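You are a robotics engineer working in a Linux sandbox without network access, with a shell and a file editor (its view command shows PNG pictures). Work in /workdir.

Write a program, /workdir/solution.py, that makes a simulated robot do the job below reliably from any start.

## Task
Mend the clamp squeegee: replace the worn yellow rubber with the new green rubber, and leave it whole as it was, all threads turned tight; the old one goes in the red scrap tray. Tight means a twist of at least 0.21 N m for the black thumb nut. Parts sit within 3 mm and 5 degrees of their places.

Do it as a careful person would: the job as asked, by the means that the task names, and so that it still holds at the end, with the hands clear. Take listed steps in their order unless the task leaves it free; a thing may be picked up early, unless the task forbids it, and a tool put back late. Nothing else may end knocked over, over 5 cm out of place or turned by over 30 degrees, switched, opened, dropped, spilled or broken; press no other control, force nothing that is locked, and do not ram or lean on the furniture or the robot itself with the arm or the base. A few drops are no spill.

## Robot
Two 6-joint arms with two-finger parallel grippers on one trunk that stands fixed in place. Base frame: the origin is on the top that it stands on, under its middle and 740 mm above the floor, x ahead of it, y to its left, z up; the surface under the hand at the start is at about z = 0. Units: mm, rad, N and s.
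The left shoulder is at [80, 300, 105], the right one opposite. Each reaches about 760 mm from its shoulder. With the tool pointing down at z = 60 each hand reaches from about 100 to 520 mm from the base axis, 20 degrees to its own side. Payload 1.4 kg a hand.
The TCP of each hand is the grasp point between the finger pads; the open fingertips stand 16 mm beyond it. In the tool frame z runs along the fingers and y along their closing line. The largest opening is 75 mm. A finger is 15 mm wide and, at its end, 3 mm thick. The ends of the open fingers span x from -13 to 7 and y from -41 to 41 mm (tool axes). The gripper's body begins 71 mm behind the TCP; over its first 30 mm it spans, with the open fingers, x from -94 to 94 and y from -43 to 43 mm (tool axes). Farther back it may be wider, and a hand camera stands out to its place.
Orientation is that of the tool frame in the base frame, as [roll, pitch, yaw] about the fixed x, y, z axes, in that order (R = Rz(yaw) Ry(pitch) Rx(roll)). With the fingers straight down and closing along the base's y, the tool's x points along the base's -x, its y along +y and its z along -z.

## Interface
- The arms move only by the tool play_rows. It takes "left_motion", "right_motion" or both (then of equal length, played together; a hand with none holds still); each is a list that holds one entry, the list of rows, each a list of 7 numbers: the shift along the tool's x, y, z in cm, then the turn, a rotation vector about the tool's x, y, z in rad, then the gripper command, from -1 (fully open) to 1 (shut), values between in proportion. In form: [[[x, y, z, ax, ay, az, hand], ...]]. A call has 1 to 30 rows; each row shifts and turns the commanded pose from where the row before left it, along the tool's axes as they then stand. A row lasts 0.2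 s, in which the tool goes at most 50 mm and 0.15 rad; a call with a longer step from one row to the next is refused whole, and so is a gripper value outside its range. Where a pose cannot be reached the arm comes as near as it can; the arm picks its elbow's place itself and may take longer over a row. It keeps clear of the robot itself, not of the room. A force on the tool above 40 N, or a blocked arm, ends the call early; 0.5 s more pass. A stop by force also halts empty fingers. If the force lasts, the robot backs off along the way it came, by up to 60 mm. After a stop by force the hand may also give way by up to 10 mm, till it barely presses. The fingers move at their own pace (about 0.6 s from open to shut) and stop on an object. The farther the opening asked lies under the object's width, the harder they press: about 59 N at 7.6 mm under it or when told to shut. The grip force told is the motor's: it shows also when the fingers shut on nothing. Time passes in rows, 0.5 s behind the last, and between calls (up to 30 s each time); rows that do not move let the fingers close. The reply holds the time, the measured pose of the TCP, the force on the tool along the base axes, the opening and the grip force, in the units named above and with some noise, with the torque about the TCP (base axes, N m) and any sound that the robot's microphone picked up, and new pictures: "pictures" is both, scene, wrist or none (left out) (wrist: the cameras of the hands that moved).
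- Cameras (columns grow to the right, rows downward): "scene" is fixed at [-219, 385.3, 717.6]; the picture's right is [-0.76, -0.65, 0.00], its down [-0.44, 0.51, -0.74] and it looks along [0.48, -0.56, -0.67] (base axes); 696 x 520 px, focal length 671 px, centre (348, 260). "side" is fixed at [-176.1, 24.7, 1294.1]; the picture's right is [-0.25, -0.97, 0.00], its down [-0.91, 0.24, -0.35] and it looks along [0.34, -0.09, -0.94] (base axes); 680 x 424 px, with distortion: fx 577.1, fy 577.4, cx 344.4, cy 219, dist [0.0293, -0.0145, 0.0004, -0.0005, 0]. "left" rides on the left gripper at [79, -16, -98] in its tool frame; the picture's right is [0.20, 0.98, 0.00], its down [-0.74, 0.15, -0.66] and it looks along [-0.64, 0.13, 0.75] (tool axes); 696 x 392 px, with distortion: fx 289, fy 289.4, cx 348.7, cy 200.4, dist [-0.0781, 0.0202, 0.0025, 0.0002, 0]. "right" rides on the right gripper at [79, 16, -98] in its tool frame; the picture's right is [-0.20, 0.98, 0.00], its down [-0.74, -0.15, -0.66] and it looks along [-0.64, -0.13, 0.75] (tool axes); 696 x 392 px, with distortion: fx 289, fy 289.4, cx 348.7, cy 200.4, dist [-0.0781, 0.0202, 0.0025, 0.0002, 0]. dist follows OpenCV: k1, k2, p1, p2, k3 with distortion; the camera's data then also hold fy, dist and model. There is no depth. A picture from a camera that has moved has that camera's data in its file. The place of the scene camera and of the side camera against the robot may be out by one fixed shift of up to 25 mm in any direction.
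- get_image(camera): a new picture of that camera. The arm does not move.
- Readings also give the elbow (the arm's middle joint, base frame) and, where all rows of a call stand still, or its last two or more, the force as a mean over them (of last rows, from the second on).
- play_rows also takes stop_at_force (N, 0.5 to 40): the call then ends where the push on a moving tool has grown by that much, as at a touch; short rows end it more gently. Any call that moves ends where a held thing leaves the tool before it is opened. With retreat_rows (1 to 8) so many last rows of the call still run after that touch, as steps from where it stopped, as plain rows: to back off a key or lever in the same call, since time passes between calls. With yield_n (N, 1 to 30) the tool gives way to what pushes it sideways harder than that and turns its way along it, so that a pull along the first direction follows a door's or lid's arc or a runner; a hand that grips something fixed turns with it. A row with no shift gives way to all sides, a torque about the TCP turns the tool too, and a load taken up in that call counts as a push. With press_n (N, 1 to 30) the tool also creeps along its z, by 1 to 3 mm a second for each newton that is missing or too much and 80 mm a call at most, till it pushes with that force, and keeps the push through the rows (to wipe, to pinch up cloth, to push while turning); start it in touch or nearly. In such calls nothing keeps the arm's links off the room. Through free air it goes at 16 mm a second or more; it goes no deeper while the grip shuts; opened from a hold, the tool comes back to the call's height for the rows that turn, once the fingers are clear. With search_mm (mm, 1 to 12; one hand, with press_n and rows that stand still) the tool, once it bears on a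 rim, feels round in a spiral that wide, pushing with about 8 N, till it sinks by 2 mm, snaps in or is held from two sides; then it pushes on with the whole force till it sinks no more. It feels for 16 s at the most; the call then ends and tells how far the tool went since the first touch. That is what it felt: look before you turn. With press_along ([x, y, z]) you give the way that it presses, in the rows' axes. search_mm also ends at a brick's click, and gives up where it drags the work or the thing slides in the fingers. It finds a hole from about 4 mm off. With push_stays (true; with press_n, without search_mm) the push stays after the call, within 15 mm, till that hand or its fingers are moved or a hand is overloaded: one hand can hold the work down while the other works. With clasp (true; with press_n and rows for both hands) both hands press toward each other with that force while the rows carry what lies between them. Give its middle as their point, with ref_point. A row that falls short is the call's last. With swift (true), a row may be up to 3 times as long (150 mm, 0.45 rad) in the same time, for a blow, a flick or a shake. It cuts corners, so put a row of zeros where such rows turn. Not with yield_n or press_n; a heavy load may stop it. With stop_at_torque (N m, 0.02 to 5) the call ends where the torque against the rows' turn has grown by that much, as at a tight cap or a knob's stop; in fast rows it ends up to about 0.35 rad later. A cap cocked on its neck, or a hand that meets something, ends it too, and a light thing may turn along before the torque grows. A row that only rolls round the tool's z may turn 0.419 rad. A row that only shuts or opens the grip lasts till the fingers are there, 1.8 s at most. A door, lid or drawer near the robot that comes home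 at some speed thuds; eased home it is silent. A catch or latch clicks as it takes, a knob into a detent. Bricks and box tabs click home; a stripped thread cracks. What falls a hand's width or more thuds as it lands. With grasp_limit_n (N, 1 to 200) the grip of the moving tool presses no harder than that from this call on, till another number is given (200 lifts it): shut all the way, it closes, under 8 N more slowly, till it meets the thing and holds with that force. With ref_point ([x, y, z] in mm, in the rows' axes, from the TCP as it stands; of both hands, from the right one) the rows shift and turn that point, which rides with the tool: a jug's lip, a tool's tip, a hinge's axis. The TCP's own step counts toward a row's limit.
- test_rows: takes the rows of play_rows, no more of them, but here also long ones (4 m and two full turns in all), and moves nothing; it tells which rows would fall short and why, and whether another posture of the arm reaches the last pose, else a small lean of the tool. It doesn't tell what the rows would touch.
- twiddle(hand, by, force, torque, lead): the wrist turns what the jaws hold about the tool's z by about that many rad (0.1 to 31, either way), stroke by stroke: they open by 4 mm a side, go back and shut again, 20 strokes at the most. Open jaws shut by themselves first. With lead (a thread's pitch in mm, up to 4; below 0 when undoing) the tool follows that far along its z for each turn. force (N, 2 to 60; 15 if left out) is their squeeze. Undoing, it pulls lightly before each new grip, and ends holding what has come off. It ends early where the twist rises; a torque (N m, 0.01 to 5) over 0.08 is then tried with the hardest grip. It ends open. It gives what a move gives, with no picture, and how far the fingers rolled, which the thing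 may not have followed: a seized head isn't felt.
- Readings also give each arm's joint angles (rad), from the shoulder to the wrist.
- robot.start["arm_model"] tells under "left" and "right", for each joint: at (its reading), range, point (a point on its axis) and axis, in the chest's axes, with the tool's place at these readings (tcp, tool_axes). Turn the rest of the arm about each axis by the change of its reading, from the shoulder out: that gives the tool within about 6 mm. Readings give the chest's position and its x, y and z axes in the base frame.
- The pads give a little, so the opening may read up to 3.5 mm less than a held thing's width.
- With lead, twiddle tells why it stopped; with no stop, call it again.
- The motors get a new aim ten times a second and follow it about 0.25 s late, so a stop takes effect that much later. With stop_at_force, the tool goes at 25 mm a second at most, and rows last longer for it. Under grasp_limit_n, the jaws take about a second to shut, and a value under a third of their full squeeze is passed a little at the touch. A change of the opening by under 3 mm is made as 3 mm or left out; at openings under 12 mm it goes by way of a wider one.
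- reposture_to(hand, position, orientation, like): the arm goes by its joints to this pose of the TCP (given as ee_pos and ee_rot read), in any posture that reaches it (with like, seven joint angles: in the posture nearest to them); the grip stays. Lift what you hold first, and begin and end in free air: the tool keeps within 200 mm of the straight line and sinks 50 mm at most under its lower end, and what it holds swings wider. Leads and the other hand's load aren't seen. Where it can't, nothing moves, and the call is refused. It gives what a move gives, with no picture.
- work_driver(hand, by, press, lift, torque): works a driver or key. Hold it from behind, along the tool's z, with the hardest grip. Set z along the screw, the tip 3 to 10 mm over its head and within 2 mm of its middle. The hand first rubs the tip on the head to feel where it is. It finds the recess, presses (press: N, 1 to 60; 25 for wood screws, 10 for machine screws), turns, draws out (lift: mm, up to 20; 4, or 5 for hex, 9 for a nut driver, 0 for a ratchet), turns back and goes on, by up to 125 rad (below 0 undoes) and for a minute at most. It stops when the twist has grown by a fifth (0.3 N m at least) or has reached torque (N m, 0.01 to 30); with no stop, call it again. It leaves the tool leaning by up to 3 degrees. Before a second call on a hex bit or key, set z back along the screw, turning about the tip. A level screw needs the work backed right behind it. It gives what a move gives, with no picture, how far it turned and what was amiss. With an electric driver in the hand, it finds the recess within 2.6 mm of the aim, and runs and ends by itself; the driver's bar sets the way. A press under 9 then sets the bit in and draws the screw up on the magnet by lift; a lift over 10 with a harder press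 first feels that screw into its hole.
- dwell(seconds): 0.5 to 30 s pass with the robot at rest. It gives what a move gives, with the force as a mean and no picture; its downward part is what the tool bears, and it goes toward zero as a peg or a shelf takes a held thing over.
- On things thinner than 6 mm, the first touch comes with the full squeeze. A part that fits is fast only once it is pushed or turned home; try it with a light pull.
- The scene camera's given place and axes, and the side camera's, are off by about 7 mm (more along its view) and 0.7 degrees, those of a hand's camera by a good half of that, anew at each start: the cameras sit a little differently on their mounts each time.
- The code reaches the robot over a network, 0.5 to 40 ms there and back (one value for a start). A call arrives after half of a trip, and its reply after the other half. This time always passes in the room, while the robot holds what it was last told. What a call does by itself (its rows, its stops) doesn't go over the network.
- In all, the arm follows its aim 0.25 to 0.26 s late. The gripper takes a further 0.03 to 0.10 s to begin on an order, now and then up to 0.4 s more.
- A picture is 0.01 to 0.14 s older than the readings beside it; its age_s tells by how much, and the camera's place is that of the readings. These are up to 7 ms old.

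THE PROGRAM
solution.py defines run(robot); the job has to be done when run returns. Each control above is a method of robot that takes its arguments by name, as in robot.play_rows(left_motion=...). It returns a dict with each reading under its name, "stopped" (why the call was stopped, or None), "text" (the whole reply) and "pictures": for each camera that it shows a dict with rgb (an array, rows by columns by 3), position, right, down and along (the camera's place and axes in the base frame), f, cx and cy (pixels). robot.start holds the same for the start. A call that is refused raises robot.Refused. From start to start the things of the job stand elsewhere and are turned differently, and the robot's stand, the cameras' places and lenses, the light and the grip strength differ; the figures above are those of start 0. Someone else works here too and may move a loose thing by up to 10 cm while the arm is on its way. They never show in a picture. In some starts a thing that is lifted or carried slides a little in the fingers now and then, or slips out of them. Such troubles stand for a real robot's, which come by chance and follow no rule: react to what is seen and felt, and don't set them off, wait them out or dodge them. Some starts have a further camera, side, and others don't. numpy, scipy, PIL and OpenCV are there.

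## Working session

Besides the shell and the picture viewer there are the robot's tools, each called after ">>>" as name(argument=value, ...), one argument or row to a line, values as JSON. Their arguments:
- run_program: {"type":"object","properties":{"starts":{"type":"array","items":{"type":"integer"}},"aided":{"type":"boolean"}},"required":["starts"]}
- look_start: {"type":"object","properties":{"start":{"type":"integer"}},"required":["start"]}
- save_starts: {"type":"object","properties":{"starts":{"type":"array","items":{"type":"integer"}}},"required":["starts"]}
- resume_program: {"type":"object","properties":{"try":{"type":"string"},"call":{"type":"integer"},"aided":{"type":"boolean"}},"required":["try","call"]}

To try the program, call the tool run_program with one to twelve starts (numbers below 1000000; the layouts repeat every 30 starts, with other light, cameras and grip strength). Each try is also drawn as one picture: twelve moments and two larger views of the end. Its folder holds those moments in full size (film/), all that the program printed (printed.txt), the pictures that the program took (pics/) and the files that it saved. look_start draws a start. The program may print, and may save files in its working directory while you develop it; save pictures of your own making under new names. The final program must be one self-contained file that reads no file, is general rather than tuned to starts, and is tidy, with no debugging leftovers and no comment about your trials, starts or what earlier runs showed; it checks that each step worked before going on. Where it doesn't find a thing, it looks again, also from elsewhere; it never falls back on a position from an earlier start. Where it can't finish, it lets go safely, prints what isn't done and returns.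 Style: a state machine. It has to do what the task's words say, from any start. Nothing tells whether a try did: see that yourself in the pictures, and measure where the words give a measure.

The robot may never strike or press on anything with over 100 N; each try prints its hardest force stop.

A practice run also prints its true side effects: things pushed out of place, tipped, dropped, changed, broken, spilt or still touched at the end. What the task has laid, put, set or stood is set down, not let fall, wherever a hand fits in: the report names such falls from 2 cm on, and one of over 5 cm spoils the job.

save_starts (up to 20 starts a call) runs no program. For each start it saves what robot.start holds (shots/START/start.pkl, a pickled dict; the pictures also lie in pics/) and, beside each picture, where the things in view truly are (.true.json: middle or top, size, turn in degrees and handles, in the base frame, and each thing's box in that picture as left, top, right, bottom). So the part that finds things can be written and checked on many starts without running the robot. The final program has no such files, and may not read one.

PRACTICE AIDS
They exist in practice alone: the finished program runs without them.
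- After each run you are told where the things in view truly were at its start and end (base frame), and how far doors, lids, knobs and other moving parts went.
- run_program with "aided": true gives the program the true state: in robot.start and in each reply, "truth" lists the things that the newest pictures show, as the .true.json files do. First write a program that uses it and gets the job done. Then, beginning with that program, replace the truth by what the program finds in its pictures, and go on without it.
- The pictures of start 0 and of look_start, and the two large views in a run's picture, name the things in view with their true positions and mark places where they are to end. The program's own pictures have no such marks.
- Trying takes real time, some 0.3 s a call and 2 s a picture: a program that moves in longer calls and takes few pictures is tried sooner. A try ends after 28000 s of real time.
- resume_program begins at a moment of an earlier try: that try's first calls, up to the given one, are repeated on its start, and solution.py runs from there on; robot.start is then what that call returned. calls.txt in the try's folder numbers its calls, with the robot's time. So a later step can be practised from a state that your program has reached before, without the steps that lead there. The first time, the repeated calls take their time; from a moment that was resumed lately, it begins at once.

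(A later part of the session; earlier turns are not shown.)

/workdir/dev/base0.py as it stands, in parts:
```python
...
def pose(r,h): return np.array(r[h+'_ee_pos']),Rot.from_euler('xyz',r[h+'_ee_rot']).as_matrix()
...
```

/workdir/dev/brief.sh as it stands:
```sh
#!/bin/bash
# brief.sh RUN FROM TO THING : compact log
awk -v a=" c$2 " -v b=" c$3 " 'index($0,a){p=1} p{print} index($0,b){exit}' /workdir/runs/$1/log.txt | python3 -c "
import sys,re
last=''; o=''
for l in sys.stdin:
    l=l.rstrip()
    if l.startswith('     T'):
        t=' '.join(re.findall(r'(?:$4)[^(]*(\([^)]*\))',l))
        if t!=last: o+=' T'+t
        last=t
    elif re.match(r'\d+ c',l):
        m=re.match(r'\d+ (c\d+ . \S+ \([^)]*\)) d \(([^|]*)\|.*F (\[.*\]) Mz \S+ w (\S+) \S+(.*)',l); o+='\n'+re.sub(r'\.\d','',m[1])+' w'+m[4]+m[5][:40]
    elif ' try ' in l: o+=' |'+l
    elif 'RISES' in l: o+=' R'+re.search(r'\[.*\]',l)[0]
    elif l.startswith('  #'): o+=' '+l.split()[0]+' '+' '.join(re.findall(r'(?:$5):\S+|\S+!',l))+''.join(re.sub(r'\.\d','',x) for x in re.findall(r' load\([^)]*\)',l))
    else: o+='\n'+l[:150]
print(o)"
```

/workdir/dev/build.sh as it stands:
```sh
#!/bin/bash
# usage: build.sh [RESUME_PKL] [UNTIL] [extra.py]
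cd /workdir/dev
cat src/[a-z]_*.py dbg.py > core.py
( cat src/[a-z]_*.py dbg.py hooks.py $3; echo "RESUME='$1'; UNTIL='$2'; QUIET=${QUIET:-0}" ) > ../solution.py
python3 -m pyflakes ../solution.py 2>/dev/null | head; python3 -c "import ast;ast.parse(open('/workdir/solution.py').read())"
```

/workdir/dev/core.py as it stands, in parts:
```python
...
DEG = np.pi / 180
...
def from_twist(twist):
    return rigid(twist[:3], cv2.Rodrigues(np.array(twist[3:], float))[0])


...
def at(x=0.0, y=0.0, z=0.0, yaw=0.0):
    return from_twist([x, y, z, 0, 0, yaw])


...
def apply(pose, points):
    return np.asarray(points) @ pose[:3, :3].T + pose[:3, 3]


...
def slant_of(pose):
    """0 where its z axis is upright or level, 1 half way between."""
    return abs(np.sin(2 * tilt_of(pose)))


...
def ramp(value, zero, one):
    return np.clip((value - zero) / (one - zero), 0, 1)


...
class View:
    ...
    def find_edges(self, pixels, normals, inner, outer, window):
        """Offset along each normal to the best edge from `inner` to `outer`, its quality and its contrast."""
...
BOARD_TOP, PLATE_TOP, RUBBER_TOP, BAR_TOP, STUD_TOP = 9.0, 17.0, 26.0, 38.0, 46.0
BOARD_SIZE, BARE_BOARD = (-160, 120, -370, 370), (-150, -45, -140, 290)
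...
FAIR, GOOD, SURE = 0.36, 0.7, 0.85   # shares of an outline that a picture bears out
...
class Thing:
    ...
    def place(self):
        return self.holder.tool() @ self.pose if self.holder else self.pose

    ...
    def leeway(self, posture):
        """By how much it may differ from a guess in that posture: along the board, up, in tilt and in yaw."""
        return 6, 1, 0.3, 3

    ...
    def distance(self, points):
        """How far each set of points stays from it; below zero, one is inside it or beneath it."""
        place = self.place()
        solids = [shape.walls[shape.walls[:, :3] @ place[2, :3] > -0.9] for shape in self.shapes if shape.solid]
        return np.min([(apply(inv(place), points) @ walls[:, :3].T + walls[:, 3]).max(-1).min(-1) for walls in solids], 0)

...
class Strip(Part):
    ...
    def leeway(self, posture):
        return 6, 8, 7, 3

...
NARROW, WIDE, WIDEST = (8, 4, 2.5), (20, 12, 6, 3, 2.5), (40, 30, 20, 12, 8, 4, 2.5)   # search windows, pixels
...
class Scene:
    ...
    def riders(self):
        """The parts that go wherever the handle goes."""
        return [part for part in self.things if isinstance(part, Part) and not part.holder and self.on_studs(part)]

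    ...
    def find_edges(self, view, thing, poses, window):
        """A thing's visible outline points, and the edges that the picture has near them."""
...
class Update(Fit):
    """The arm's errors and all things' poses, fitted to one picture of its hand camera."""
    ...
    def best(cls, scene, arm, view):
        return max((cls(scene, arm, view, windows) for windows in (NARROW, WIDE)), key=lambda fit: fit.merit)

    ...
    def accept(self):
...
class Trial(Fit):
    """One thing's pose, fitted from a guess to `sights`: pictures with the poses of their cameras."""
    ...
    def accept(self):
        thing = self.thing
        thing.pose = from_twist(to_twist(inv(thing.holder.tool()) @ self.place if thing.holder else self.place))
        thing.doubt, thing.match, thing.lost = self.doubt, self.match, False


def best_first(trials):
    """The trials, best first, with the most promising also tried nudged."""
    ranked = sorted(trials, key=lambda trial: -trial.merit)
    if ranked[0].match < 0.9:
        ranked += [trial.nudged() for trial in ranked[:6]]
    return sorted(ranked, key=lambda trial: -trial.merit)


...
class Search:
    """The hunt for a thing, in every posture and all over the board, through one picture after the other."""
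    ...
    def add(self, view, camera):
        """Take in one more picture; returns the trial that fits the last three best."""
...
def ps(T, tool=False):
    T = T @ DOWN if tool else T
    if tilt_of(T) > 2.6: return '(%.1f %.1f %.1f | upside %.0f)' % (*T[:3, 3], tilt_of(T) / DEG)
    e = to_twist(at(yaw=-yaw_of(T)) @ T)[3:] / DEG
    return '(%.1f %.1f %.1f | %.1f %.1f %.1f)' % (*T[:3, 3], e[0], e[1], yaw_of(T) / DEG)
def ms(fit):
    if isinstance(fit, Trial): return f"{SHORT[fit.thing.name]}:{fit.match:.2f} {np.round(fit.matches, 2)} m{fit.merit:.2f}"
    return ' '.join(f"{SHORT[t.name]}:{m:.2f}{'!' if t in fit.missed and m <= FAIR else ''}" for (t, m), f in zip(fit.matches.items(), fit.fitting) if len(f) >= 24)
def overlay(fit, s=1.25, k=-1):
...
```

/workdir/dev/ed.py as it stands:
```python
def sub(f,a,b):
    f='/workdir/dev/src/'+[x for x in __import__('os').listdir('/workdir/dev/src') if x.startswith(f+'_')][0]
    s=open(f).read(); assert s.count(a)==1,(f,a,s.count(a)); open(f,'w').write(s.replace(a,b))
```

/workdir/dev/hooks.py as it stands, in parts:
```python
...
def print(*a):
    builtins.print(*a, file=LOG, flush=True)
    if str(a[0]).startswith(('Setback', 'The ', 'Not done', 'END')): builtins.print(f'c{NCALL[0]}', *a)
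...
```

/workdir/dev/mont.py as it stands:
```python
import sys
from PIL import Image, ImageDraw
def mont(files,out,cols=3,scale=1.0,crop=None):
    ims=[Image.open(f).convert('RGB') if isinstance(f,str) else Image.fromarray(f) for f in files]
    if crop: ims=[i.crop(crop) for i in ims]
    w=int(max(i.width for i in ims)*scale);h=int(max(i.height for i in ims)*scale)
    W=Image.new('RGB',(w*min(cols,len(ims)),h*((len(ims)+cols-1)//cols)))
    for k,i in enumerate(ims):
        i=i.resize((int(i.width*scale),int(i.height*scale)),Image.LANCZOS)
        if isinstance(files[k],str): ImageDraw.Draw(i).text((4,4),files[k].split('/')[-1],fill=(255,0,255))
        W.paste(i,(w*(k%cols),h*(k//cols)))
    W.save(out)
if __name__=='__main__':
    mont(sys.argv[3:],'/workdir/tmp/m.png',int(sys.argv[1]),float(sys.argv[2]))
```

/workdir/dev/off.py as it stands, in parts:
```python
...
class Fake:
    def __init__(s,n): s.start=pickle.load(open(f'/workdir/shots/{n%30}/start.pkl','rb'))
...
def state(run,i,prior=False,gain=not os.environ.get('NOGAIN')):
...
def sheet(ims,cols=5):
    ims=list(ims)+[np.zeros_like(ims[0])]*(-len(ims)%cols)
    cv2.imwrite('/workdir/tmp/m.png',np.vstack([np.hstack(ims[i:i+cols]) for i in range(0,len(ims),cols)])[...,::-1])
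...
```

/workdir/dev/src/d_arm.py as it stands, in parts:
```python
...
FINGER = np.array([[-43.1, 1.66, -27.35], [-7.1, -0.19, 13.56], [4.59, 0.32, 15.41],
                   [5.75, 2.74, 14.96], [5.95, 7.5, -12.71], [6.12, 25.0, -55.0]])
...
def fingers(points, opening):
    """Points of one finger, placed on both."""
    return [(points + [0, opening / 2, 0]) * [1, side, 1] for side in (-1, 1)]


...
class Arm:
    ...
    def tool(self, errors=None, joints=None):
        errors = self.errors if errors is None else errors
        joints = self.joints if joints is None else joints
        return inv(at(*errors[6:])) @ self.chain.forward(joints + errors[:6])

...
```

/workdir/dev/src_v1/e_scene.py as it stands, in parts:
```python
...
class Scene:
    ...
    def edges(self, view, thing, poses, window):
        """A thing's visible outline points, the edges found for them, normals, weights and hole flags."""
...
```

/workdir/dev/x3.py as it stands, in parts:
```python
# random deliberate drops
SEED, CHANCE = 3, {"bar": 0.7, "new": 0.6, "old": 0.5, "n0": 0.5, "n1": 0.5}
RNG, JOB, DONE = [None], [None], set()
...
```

View /workdir/tmp/m.png

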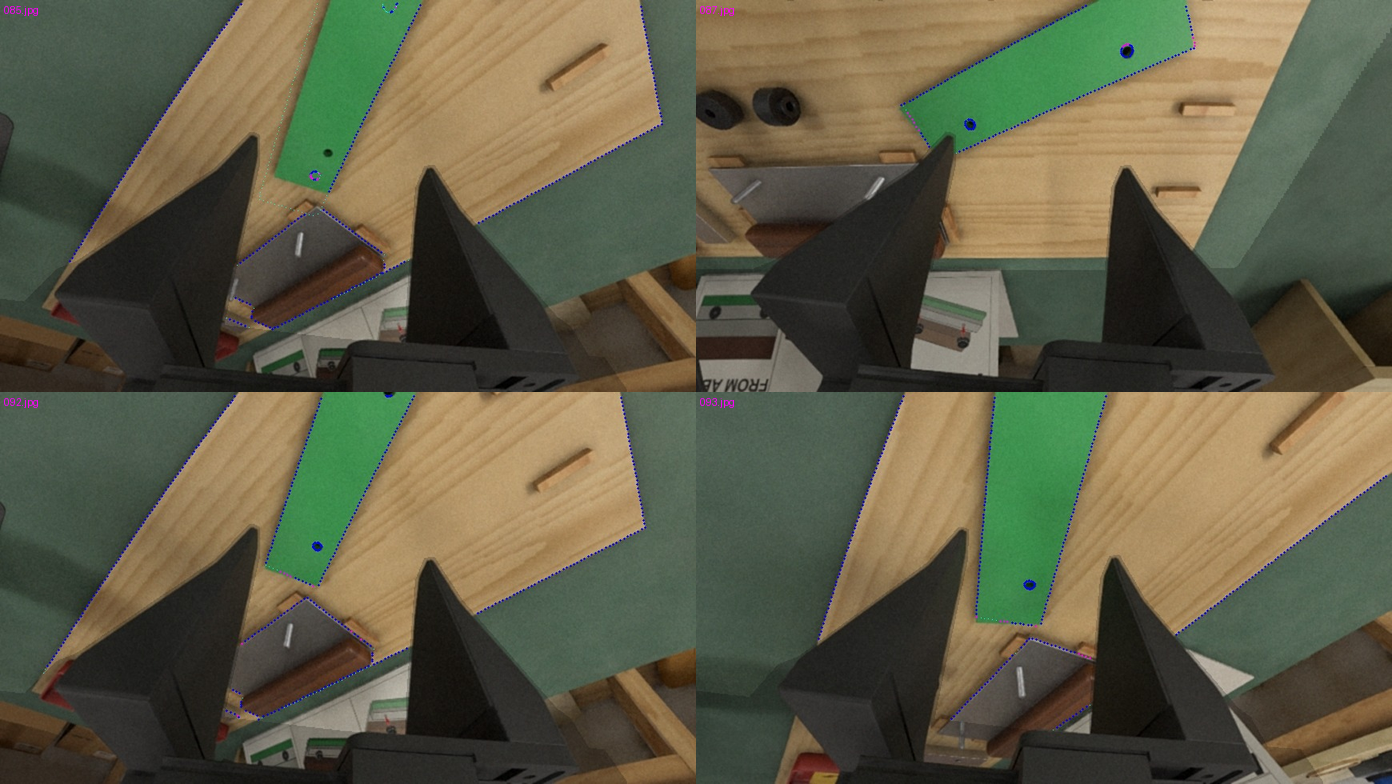

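```bash
cd /workdir/dev && cat > t1.py <<'EOF'
import re,glob
for f in sorted(glob.glob('/workdir/runs/0[23]*/log.txt')):
    st='';rows=[]
    for l in open(f):
        if l.startswith('====='): st=l.split()[1] if 'RECOVER' not in l else st
        m=re.match(r'\d+ (c\d+) r (\S+) \((\S+) (\S+) (\S+) \| (\S+) (\S+) (\S+)\) d \((\S+) (\S+) (\S+) .*F \[(.*)\] Mz \S+ w (\S+)',l)
        if m and float(m[7])>26 and float(m[5])<44 and m[2]=='pick/align':
            print(f.split('/')[3],m[1],st[:9],'xyz',m[3],m[4],m[5],'lean',m[7],'yaw',m[8],'dz',m[11],'Fz',m[12].split()[-1],'w',m[13])
EOF
python3 t1.py; ls /workdir/runs/030_start99/pics | grep -E "^(25[4-7]|26[67])"
```

```text
024_start65 c75 UNDO_RIGH xyz -49.4 -85.0 41.8 lean 31.4 yaw -76.4 dz 15.9 Fz 13. w 33.4
024_start65 c76 UNDO_RIGH xyz -49.2 -84.4 41.9 lean 31.5 yaw -76.6 dz 15.7 Fz 19.2 w 33.4
024_start65 c77 UNDO_RIGH xyz -52.0 -83.5 40.9 lean 31.5 yaw -76.5 dz 13.9 Fz 25.3 w 33.1
024_start65 c84 UNDO_RIGH xyz -57.7 -76.8 26.9 lean 31.4 yaw 150.4 dz 1.9 Fz 3. w 42.6
024_start65 c85 UNDO_RIGH xyz -57.6 -76.3 26.7 lean 31.3 yaw 150.5 dz 1.7 Fz 6.8 w 42.6
024_start65 c86 UNDO_RIGH xyz -57.3 -76.0 26.6 lean 31.6 yaw 150.0 dz 1.6 Fz 6.6 w 42.6
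024_start65 c87 UNDO_RIGH xyz -57.1 -76.4 26.4 lean 31.4 yaw 149.9 dz 1.1 Fz 9.4 w 42.6
024_start65 c88 UNDO_RIGH xyz -56.4 -76.4 26.4 lean 31.3 yaw 149.9 dz 0.9 Fz 8.5 w 42.6
025_start65 c298 START_RIG xyz -95.3 -46.5 34.0 lean 32.0 yaw 91.4 dz 0.6 Fz -0.1 w 43.3
028_start101 c162 UNDO_LEFT xyz -51.1 29.1 42.7 lean 31.7 yaw 150.6 dz -0.3 Fz -0.3 w 43.0
028_start101 c163 UNDO_LEFT xyz -50.0 30.4 42.9 lean 31.3 yaw 150.9 dz -0.3 Fz 1.5 w 43.0
028_start101 c164 UNDO_LEFT xyz -51.2 28.8 43.1 lean 31.1 yaw 151.2 dz 0.1 Fz 0.5 w 43.0
028_start101 c172 UNDO_LEFT xyz -59.2 51.7 42.0 lean 32.1 yaw 176.2 dz 11.8 Fz 0.8 w 43.0
028_start102 c319 START_LEF xyz -70.5 24.0 30.7 lean 31.8 yaw -84.4 dz 1.5 Fz 2.8 w 42.2
028_start102 c331 START_LEF xyz -56.1 10.2 28.8 lean 32.0 yaw 163.3 dz -0.2 Fz 0.4 w 43.0
028_start102 c332 START_LEF xyz -55.4 10.3 28.9 lean 31.8 yaw 163.0 dz -0.3 Fz 0.1 w 43.0
028_start102 c344 START_LEF xyz -61.5 15.3 37.0 lean 31.6 yaw 85.0 dz 4.8 Fz 2.9 w 42.4
028_start102 c345 START_LEF xyz -61.5 14.5 36.8 lean 31.6 yaw 84.8 dz 4.5 Fz 2.6 w 42.4
028_start102 c346 START_LEF xyz -61.4 14.0 37.3 lean 31.7 yaw 84.6 dz 4.6 Fz 4. w 42.4
028_start102 c347 START_LEF xyz -61.4 13.2 37.6 lean 31.8 yaw 84.7 dz 4.5 Fz 3.1 w 42.4
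028_start102 c348 START_LEF xyz -60.5 12.8 38.1 lean 31.9 yaw 84.7 dz 4.8 Fz 5.2 w 42.4
028_start104 c73 UNDO_RIGH xyz -58.5 -72.8 30.0 lean 31.3 yaw 166.1 dz 0.1 Fz 0.8 w 42.9
028_start104 c267 START_RIG xyz -79.4 -48.8 33.0 lean 31.9 yaw 91.5 dz 0.1 Fz 0.3 w 43.5
028_start104 c295 START_LEF xyz -71.7 40.8 28.9 lean 32.1 yaw 89.6 dz -0.4 Fz 0.1 w 42.2
028_start104 c309 START_LEF xyz -71.7 44.5 31.7 lean 29.8 yaw 82.0 dz 0.1 Fz -0.6 w 42.9
028_start104 c314 START_LEF xyz -72.5 44.1 29.8 lean 32.1 yaw 99.2 dz -0.3 Fz 0.6 w 42.9
028_start104 c326 START_LEF xyz -65.5 13.6 33.4 lean 32.3 yaw 86.2 dz 0.3 Fz -0.2 w 42.6
028_start95 c338 START_LEF xyz -60.0 45.1 30.1 lean 32.3 yaw 162.6 dz -0.8 Fz 1. w 42.9
028_start95 c350 START_LEF xyz -75.5 13.3 31.5 lean 32.2 yaw 89.7 dz -1.3 Fz -0.1 w 42.6
028_start98 c288 START_LEF xyz -65.6 45.9 31.0 lean 32.1 yaw 88.6 dz 1.0 Fz 1.2 w 42.9
028_start98 c293 START_LEF xyz -66.8 44.6 30.5 lean 32.1 yaw 110.2 dz 0.2 Fz 0. w 42.9
028_start98 c306 START_LEF xyz -62.3 13.5 33.4 lean 32.0 yaw 90.7 dz 0.4 Fz -0.1 w 42.6
028_start98 c307 START_LEF xyz -62.7 13.2 33.3 lean 32.3 yaw 90.5 dz 0.4 Fz 0. w 42.6
028_start98 c308 START_LEF xyz -62.1 13.5 34.1 lean 32.1 yaw 90.4 dz 1.2 Fz 0.6 w 42.6
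028_start99 c74 UNDO_RIGH xyz -57.5 -61.6 28.9 lean 32.3 yaw 159.1 dz -0.0 Fz -0.4 w 42.9
028_start99 c275 START_RIG xyz -68.7 -28.5 38.6 lean 30.7 yaw 84.4 dz 9.0 Fz 5.2 w 43.5
028_start99 c284 START_RIG xyz -70.0 -33.4 29.2 lean 32.1 yaw 113.9 dz -0.1 Fz -0.1 w 42.6
028_start99 c296 START_RIG xyz -70.2 -31.6 30.6 lean 32.1 yaw 116.1 dz -0.5 Fz 0.2 w 42.6
028_start99 c312 START_RIG xyz -61.6 -53.4 38.0 lean 32.1 yaw -100.3 dz -0.8 Fz -0.4 w 42.6
030_start101 c81 UNDO_RIGH xyz -57.8 -57.3 32.0 lean 32.0 yaw 160.1 dz 0.2 Fz 0.1 w 43.0
030_start101 c82 UNDO_RIGH xyz -59.3 -57.7 29.9 lean 31.4 yaw 160.2 dz -0.3 Fz -0.1 w 43.0
030_start101 c186 UNDO_LEFT xyz -50.6 30.2 39.1 lean 32.3 yaw 173.3 dz -0.2 Fz 0.8 w 42.5
030_start107 c296 START_RIG xyz -70.5 -55.6 32.4 lean 32.2 yaw 84.9 dz 0.4 Fz 0.5 w 43.0
030_start107 c308 START_RIG xyz -58.4 -40.6 39.5 lean 30.4 yaw 83.3 dz 10.0 Fz 6.4 w 33.9
030_start120 c75 UNDO_RIGH xyz -51.5 -68.0 30.7 lean 32.3 yaw 176.5 dz 0.6 Fz 0.3 w 42.6
030_start120 c80 UNDO_RIGH xyz -52.7 -68.5 28.2 lean 32.3 yaw 178.5 dz -1.1 Fz -0.4 w 42.6
030_start120 c295 START_RIG xyz -73.6 -45.6 32.3 lean 32.2 yaw 84.3 dz -0.4 Fz -0.2 w 43.5
030_start121 c140 UNDO_LEFT xyz -58.8 36.7 32.1 lean 32.1 yaw 166.9 dz -0.7 Fz 0.4 w 42.6
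030_start123 c285 START_RIG xyz -80.3 -50.0 31.2 lean 32.1 yaw 82.5 dz 0.2 Fz 1.7 w 43.6
030_start123 c297 START_RIG xyz -74.2 -50.0 32.3 lean 32.1 yaw -88.9 dz -1.5 Fz 0.1 w 42.9
030_start123 c298 START_RIG xyz -71.8 -51.1 33.8 lean 32.1 yaw -88.4 dz 0.1 Fz 0.4 w 42.9
030_start123 c299 START_RIG xyz -74.9 -51.2 33.6 lean 32.3 yaw -87.7 dz -0.1 Fz 0.4 w 42.9
030_start123 c300 START_RIG xyz -73.6 -52.1 34.1 lean 32.2 yaw -88.1 dz 0.6 Fz -0.7 w 42.9
030_start94 c316 START_LEF xyz -72.8 7.7 33.6 lean 32.1 yaw -91.7 dz 0.1 Fz -1.1 w 42.3
030_start99 c76 UNDO_RIGH xyz -61.3 -57.8 30.6 lean 32.2 yaw 147.3 dz -0.0 Fz -0.4 w 42.9
030_start99 c256 START_RIG xyz -66.8 -41.3 39.4 lean 30.7 yaw 82.8 dz 8.0 Fz 4.6 w 43.5
030_start99 c267 START_RIG xyz -66.5 -40.9 39.6 lean 30.9 yaw 83.1 dz 8.3 Fz 3.5 w 42.6
030_start99 c272 START_RIG xyz -68.3 -45.1 41.5 lean 31.7 yaw 82.9 dz 2.5 Fz 2. w 42.6
030_start99 c284 START_RIG xyz -66.4 -25.4 32.0 lean 32.0 yaw 88.8 dz 0.8 Fz -0.2 w 42.6
030_start99 c296 START_RIG xyz -81.4 -44.0 32.5 lean 32.1 yaw 82.6 dz -0.1 Fz -1.2 w 42.9
255_right.json
255_right.png
257_left.json
257_left.png
```

```bash
cd /workdir/dev && export OMP_NUM_THREADS=1 OPENBLAS_NUM_THREADS=1; cat > e1.py <<'EOF'
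from ed import sub
sub('d', '''    """Points on the edges of the fingers and on the camera, which are what may run into things."""
    edge = np.vstack([[-92, 0, -52], FINGER[0], [-11, 0, 16], [6, 0, 16], FINGER[3:]])
    camera = [(x, y, z) for x, z in ((88, -93), (102, -107)) for y in range(-30, 31, 10)]
    return np.vstack([*fingers(np.vstack(np.linspace(edge[:-1], edge[1:], 10)), opening), camera])
''', '''    """Points on the fingers' edges, the hand's heel and its camera, which are what may run into things."""
    edge = np.vstack([[-92, 0, -52], FINGER[0], [-11, 0, 16], [6, 0, 16], FINGER[3:]])
    heel = [(x, y, -52) for x in (-92, -84) for y in range(-45, 46, 9)]
    camera = [(x, y, z) for x, z in ((88, -93), (102, -107)) for y in range(-30, 31, 10)]
    return np.vstack([*fingers(np.vstack(np.linspace(edge[:-1], edge[1:], 10)), opening), heel, camera])
''')
sub('e', '''    def __init__(self, scene, arm, view, windows):
        self.scene, self.arm, self.view, self.riders = scene, arm, view, scene.riders()
''', '''    def __init__(self, scene, arm, view, windows, gone=()):
        self.scene, self.arm, self.view, self.gone, self.riders = scene, arm, view, gone, scene.riders()
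''')
sub('e', '''    def best(cls, scene, arm, view):
        return max((cls(scene, arm, view, windows) for windows in (NARROW, WIDE)), key=lambda fit: fit.merit)
''', '''    def best(cls, scene, arm, view, gone=()):
        """The better of a narrow and a wide fit, unswayed by the outlines of things that are gone."""
        fit = max((cls(scene, arm, view, windows, gone) for windows in (NARROW, WIDE)), key=lambda fit: fit.merit)
        lost = [thing for thing in scene.things if fit.is_lost(thing)]
        return cls.best(scene, arm, view, lost) if lost and not gone else fit

    def is_lost(self, thing):
        return self.matches[thing] <= FAIR and (thing.lost or thing in self.missed)
''')
sub('e', '''        return [self.scene.find_edges(self.view, thing, poses, window) for thing in self.scene.things]

    def linearise(self, change):
        camera, poses''', '''        found = {thing: self.scene.find_edges(self.view, thing, poses, window) for thing in self.scene.things}
        return [edges._replace(weights=edges.weights * (thing not in self.gone)) for thing, edges in found.items()]

    def linearise(self, change):
        camera, poses''')
sub('e', '''match, match <= FAIR and (thing.lost or thing in self.missed)
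''', '''match, self.is_lost(thing)
''')
sub('g', 'MOST_SETBACKS = 8        #', 'MOST_SETBACKS = 12       #')
EOF
python3 e1.py && ./build.sh
cat > t1.py <<'EOF'
from off import *
run='030_start94'; S=None
for i in (85,86):
    J,A,v=state(run,i,True); J.new.lost=True
    if S: A.errors,A.doubt=E
    f=Update.best(J,A,v); f.accept(); E=A.errors,A.doubt; print(ps(A.tool(),1),ms(f),f.strain)
    S=S or Search(J,J.new); b=S.add(v,A.camera()); print(ms(b),ps(b.place))
EOF
python3 t1.py
```

```text
(-78.5 193.1 126.2 | 0.4 0.3 -54.5) B:0.92 H:0.96 new:0.00! 3.7460381691844216
new:1.00 [1.] m5.05 (-75.0 202.7 9.4 | -0.1 0.5 24.6)
(-75.4 202.0 123.8 | -0.1 0.1 -12.7) B:1.00 H:0.87 new:0.00! n0:1.00 n1:1.00 2.5715708509889046
new:0.83 [0.83 0.83] m3.08 (-73.9 203.2 9.7 | -0.4 -12.1 24.6)
```

```bash
cd /workdir/dev && export OMP_NUM_THREADS=1 OPENBLAS_NUM_THREADS=1; cat >> t1.py <<'EOF'
g=at(-75,202.7,9.4,24.6*DEG); ims=[]
for w in (WIDE,NARROW,NARROW[1:]):
    t=Trial(J,S.sights,J.new,g,J.new.leeway(g),w); print(w,ms(t),ps(t.place))
for w in ((20,),(20,12),(20,12,6)):
    t=Trial(J,S.sights,J.new,g,J.new.leeway(g),w); print(w,ms(t),ps(t.place))
t=Trial(J,S.sights,J.new,g,J.new.leeway(g),NARROW[1:])
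sheet([overlay(t,2,1)[0:420,480:1260],overlay(S.best,2,1)[0:420,480:1260]],2)
EOF
python3 t1.py | tail -6
```

```text
(20, 12, 6, 3, 2.5) new:0.78 [1.   0.55] m2.96 (-74.9 202.7 9.4 | 0.0 0.1 24.6)
(8, 4, 2.5) new:0.77 [1.   0.55] m2.94 (-74.9 202.7 9.4 | 0.0 0.1 24.6)
(4, 2.5) new:0.77 [1.   0.54] m2.91 (-74.9 202.7 9.4 | 0.0 0.1 24.6)
(20,) new:0.74 [0.83 0.65] m2.55 (-74.3 203.2 9.0 | -0.7 -3.2 24.6)
(20, 12) new:0.79 [0.88 0.71] m2.73 (-74.1 203.2 9.3 | -0.8 -5.9 24.6)
(20, 12, 6) new:0.85 [0.86 0.84] m3.17 (-74.0 203.2 9.4 | -0.7 -8.5 24.6)
```

View /workdir/tmp/m.png

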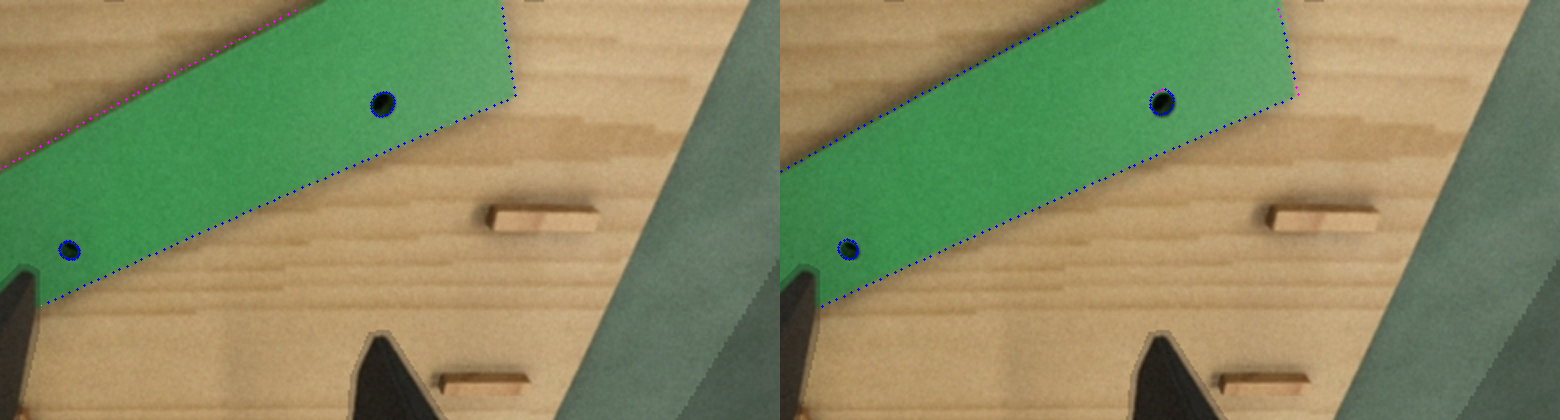

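```bash
cd /workdir/dev && export OMP_NUM_THREADS=1 OPENBLAS_NUM_THREADS=1; cat > e1.py <<'EOF'
from ed import sub
sub('e', '''    def __init__(self, scene, arm, view, windows, gone=()):
        self.scene, self.arm, self.view, self.gone, self.riders = scene, arm, view, gone, scene.riders()
''', '''    def __init__(self, scene, arm, view, windows):
        self.scene, self.arm, self.view, self.riders = scene, arm, view, scene.riders()
''')
sub('e', '''    def best(cls, scene, arm, view, gone=()):
        """The better of a narrow and a wide fit, unswayed by the outlines of things that are gone."""
        fit = max((cls(scene, arm, view, windows, gone) for windows in (NARROW, WIDE)), key=lambda fit: fit.merit)
        lost = [thing for thing in scene.things if fit.is_lost(thing)]
        return cls.best(scene, arm, view, lost) if lost and not gone else fit

    def is_lost(self, thing):
        return self.matches[thing] <= FAIR and (thing.lost or thing in self.missed)
''', '''    def best(cls, scene, arm, view):
        return max((cls(scene, arm, view, windows) for windows in (NARROW, WIDE)), key=lambda fit: fit.merit)
''')
sub('e', '''        found = {thing: self.scene.find_edges(self.view, thing, poses, window) for thing in self.scene.things}
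        return [edges._replace(weights=edges.weights * (thing not in self.gone)) for thing, edges in found.items()]
''', '''        return [self.scene.find_edges(self.view, thing, poses, window) for thing in self.scene.things]
''')
sub('e', '''match, self.is_lost(thing)
''', '''match, match <= FAIR and (thing.lost or thing in self.missed)
''')
sub('e', '''        if isinstance(thing, Part):   # it cannot be sunk into the handle, however well it fits there
            body = np.vstack(np.linspace(thing.corners, thing.corners * [1, -1, 1], 5))
            self.match *= ramp(scene.handle.distance(apply(self.place, body)), -9, -3.5)
''', '''        odds = 0.87 if slant_of(self.place) > 0.2 else 1
        if isinstance(thing, Part):   # it cannot be sunk into the handle or the board, however well it fits there
            body = apply(self.place, np.vstack(np.linspace(thing.corners, thing.corners * [1, -1, 1], 5)))
            self.match *= ramp(scene.handle.distance(body), -9, -3.5)
            odds *= ramp(body[:, 2] - BOARD_TOP * over_board(body, 0), -16, -2).min()
''')
sub('e', '''(0.87 if slant_of(self.place) > 0.2 else 1)
''', '''odds
''')
sub('c', '''def shares(kinds, fitting):''', '''def over_board(points, margin):
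    low, high = np.reshape(BOARD_SIZE, (2, 2)).T
    return ((points[:, :2] > low + margin) & (points[:, :2] < high - margin)).all(1)


def shares(kinds, fitting):''')
sub('f', '''        low, high = np.reshape(BOARD_SIZE, (2, 2)).T
        body = apply(place, part.corners)
        return (((body[:, :2] > low + 8) & (body[:, :2] < high - 8)).all()
                and all(norm''', '''        body = apply(place, part.corners)
        return (over_board(body, 8).all() and all(norm''')
EOF
python3 e1.py && ./build.sh && python3 t1.py | head -4; ./brief.sh 030_start120 226 262 'new' 'new' | cut -c1-230 | grep -v "align (" ; ./brief.sh 030_start108 204 222 'new' 'new' | cut -c1-230
```

```text
(-78.6 193.0 126.0 | 0.4 0.3 -54.5) B:0.91 H:0.96 new:0.22 19.316141906450618
new:1.00 [1.] m5.05 (-74.8 202.2 9.1 | 0.1 0.2 24.6)
(-75.4 201.9 123.8 | -0.1 0.1 -12.7) B:1.00 H:0.88 new:0.29 bar:0.90 n0:1.00 n1:1.00 14.175983605094547
new:0.77 [1.   0.55] m2.94 (-74.9 202.7 9.5 | 0.1 -0.1 24.6)

c226 r empty_hand/open_and_rise (-14 -10 80 | 0 -0 90) w39.9
===== FIT_NEW call 226
c227 r find/travel (-20 -6 123 | -0 0 38) w75.0 #87 new:0.16 T(-23 -10 31 y0 t48) |  try lead new:0.99 [0.99] m4.53 (-12.5 -9.5 35.1 | -0.1 -48.8 0.1)
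c228 r find/travel (-19 -10 125 | -0 0 78) w75.0 #88 new:0.25 |  try lead new:0.98 [0.98 0.97] m4.84 (-19.4 -9.5 41.2 | 0.6 -131.1 179.6) |  #89 try new:0.98 [0.98 0.97] m4.84 (-19.4 -9.5 41.2 | 0.6 -131.1 179.6)
c229 r pick/travel (0 -5 79 | -23 2 -91) w23.7 #90 new:0.83
c232 r fetch/pick (-13 -5 53 | -29 0 -90) w8.4 #93 new:0.57 load(-25 -9 45 | -0 -120 -179) T(-26 -10 33 y0 t59)
c233 r carry/lift (-9 -6 95 | -22 4 -91) w8.4 #94 new:0.57 load(-16 -8 83 | -8 -112 -176) T(-19 -8 68 y-2 t68)
c234 r carry/lift (-8 -7 106 | -20 5 -91) w8.4 #95 new:0.58 load(-16 -9 94 | -10 -110 -175) T(-19 -9 79 y-2 t70)
c236 r park/carry (-116 143 100 | 23 -4 89) w8.1 #96 new:0.70 load(-116 147 85 | 6 -68 -4) T(-128 150 67 y179 t113)
c237 r park/set_down (-114 142 66 | 26 -1 90) w8.1
c238 r park/set_down (-115 143 63 | 27 -1 90) w8.1 #97 new:0.70 load(-119 148 50 | 1 -64 -0) T(-132 149 33 y181 t117)
c239 r park/set_down (-115 144 63 | 27 -1 90) w8.1 #98 new:0.70 load(-119 148 50 | 1 -63 -0) T(-132 149 33 y181 t118)
Setback (put the new rubber on the studs): the new rubber does not come to rest
===== RECOVER call 239
c240 r park/carry (-84 147 90 | 26 0 59) w8.1 #99 new:0.70 load(-87 152 75 | -1 -64 -28) T(-99 159 58 y151 t117)
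c241 r park/carry (-85 148 94 | 27 -0 59) w8.1 #100 new:0.70 load(-87 153 81 | -1 -64 -29) T(-98 160 64 y150 t117)
c242 r park/carry (-85 148 96 | 28 -0 59) w8.1 #101 new:0.70 load(-87 154 83 | -0 -63 -29) T(-98 161 66 y150 t118)
c243 r park/set_down (-85 148 63 | 28 -1 59) w8.1
c244 r park/set_down (-86 148 61 | 29 -1 59) w8.1 #102 new:0.70 load(-86 153 49 | 0 -62 -30) T(-97 161 33 y150 t119)
c245 r park/set_down (-85 147 62 | 29 -2 59) w8.1 #103 new:0.70 load(-86 153 49 | 0 -62 -30)
c246 r empty_hand/open_and_rise (-84 147 63 | 29 -2 59) w8.1
c247 r empty_hand/open_and_rise (-83 146 63 | 29 -2 58) w40.2
c248 r empty_hand/open_and_rise (-85 146 81 | 30 -2 59) w40.2
===== FIT_NEW call 248
c249 r withdraw/travel (95 -181 120 | 0 1 3) w40.2
c250 l find/travel (-86 154 124 | 0 -0 -53) w75.0 #104 new:0.02 T(-81 151 14 y150 t180) |  try lead new:1.00 [1.] m6.06 (-71.8 147.4 9.0 | -0.1 0.9 -30.2)
c251 l find/travel (-71 147 124 | 0 0 -11) w75.0 #105 new:0.00 |  try lead new:1.00 [1.   0.99] m5.83 (-72.2 147.2 9.0 | 0.2 2.2 -30.1) |  #106 try new:1.00 [1.   0.99] m5.83 (-72.2 147.2 9.0 | 0.2 2.2 -30.1)
c252 l withdraw/travel (73 414 114 | -0 -1 0) w75.0
c253 r pick/travel (-82 147 80 | -0 -0 60) w65.1 #107 new:0.98
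c256 r pick_to_fit/pick (-82 147 25 | -0 -0 59) w48.3 #110 new:0.96 load(-71 146 9 | -0 -0 -30) T(-80 151 14 y150 t180)
c257 r carry/lift (-82 148 32 | -0 0 59) w48.3 #111 new:0.95 load(-71 147 16 | -0 -0 -30) T(-80 151 20 y150 t180)
c258 r thread_strip/carry (-57 -41 61 | 0 -0 89) w48.3 #112 new:0.91 load(-48 -34 46 | 0 0 0) T(-59 -35 51 y180 t179) #113 new:0.91 load(-48 -34 46 | 0 0 0)
c259 r thread_strip/carry (-9 -4 72 | 0 -0 90) w48.3 #114 new:0.94 load(0 0 55 | 0 0 0) T(-10 1 60 y180 t179)
c262 r fit_strip/thread_strip (-10 -7 55 | 0 0 89) w48.3

c204 r pick_to_fit/pick (-109 141 25 | 0 -0 89) w48.0 #73 new:0.95 load(-99 146 9 | -0 -0 -0) T(-110 146 14 y0 t0)
c205 r carry/lift (-109 141 31 | 0 0 89) w48.0 #74 new:0.95 load(-99 146 14 | -0 -0 -0) T(-110 146 19 y0 t0)
c206 r thread_strip/carry (-94 92 51 | -0 -0 90) w36.6 STOP stopped in row 7 (right hand): the
Setback (put the new rubber on the studs): the right arm stopped in row 7 (right hand): the held thing left the tool; the commanded pose is now the me
===== RECOVER call 206
c207 r empty_hand/open_and_rise (-95 92 50 | -0 -0 90) w52.7
c208 r empty_hand/open_and_rise (-95 92 80 | 0 0 90) w52.7
===== FIT_NEW call 208
c209 r find/travel (-83 97 125 | -0 -0 57) w74.7 #75 new:0.18 n1:0.00! T(-105 113 21 y0 t18) |  try lead new:0.98 [0.98] m4.48 (-93.8 113.0 20.1 | 0.2 -19.7 -0.5)
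c210 r find/travel (-92 112 124 | -0 0 100) w74.7 #76 new:0.13 |  try lead new:0.93 [0.99 0.87] m3.95 (-93.8 113.0 20.1 | -0.1 -18.5 -0.6) |  #77 try new:0.93 [0.99 0.87] m3.95 (-93.8 113.0 20.1 | -0.1 -18.5 -0.6)
c211 r find/travel (-70 13 125 | 0 -0 44) w74.7 #78 new:0.87 n1:0.00! |  try lead n1:0.93 [0.93] m3.10 (-75.1 13.1 8.8 | 0.1 0.0 -93.8)
c212 r find/travel (-75 14 123 | 0 -0 85) w74.7 #79 new:0.43 n1:0.00! |  try lead n1:0.92 [0.93 0.92] m3.15 (-75.5 13.0 9.8 | 0.1 0.0 -95.7) |  #80 try n1:0.92 [0.93 0.92] m3.15 (-75.5 13.0 9.8 | 0.1 0.0 -95.7)
c213 r pick/travel (-113 109 78 | -14 -0 89) w63.9 #81 new:1.00
c214 r pick/align (-114 106 54 | -14 0 89) w63.9 #82 new:1.00
c215 r pick/align (-107 108 33 | -14 0 89) w63.9 #83 new:0.04! T(-109 112 14 y-4 t0)
Setback (put the new rubber on the studs): the new rubber is not where it was
===== RECOVER call 215
c216 r empty_hand/open_and_rise (-105 109 80 | -14 0 89) w63.9
===== FIT_NEW call 216
c217 r find/travel (-93 111 124 | -0 0 59) w75.0 #84 new:0.18! n1:0.00! |  try lead new:1.00 [1.] m5.29 (-98.0 110.9 8.7 | 0.4 -1.7 -4.4)
c218 r find/travel (-99 111 125 | 0 -0 101) w75.0 #85 new:0.09! |  try lead new:1.00 [1. 1.] m5.56 (-98.1 110.9 9.3 | 0.1 -1.6 -4.4) |  #86 try new:1.00 [1. 1.] m5.56 (-98.1 110.9 9.3 | 0.1 -1.6 -4.4)
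c219 r find/travel (-75 13 125 | 0 -0 45) w75.0 #87 new:0.95 n1:0.00! |  try lead n1:1.00 [1.] m5.38 (-69.4 12.3 9.6 | -0.1 -0.0 -96.2)
c220 r find/travel (-68 11 124 | 0 -0 84) w75.0 #88 new:0.98 n1:0.00! |  try lead n1:1.00 [1. 1.] m5.44 (-69.3 12.4 9.1 | -0.2 -0.4 -100.4) |  #89 try n1:1.00 [1. 1.] m5.44 (-69.3 12.4 9.1 | -0.2 -0.4 -100.4)
c221 r pick/travel (-109 108 80 | -0 -0 85) w63.9 #90 new:1.00
c222 r pick/align (-109 105 46 | 0 0 85) w63.9
```

```bash
cd /workdir/dev && export OMP_NUM_THREADS=1 OPENBLAS_NUM_THREADS=1; cat > e1.py <<'EOF'
from ed import sub
sub('c', '''    def spread(self, *deviations):
        return spread(self.place(), *deviations)
''', '''    def face_up(self, pose):
        """Of the poses in which it looks the same as in this one, the most upright."""
        return pose

    def spread(self, *deviations):
        return spread(self.place(), *deviations)
''')
sub('c', '''        return 6, 8, 7, 3
''', '''        return 6, 8, 7, 3

    def face_up(self, pose):
        return pose if pose[2, 2] > 0 else pose @ from_twist([0, 0, self.thickness, np.pi, 0, 0])
''')
sub('e', '''        return best_first(Trial(self.scene, sights, self.thing, guess, self.thing.leeway(guess)) for guess in guesses)
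''', '''        thing = self.thing
        return best_first(Trial(self.scene, sights, thing, thing.face_up(guess), thing.leeway(guess)) for guess in guesses)
''')
EOF
python3 e1.py && ./build.sh && sed -i "s/run='030_start94'/run='030_start120'/; s/(85,86)/(87,88)/" t1.py && python3 t1.py 2>&1 | head -4; sed -i 's/^SEED, CHANCE = 3/SEED, CHANCE = 3/' x3.py; ./build.sh "" "" x3.py
```

```text
(-20.5 -5.5 123.9 | 0.0 0.0 38.3) B:0.99 H:0.89 T:0.62 new:0.17 bar:1.00 n0:0.90 n1:1.00 50.94835209482839
new:0.99 [0.99] m4.54 (-12.5 -9.5 35.1 | -0.1 -48.9 0.1)
(-19.2 -11.7 124.9 | -0.2 0.4 78.3) B:0.99 H:0.83 new:0.24 n0:0.74 n1:1.00 8.908252579781209
new:0.97 [0.99 0.95] m4.79 (-12.6 -9.5 35.2 | -0.2 -48.9 0.1)
```

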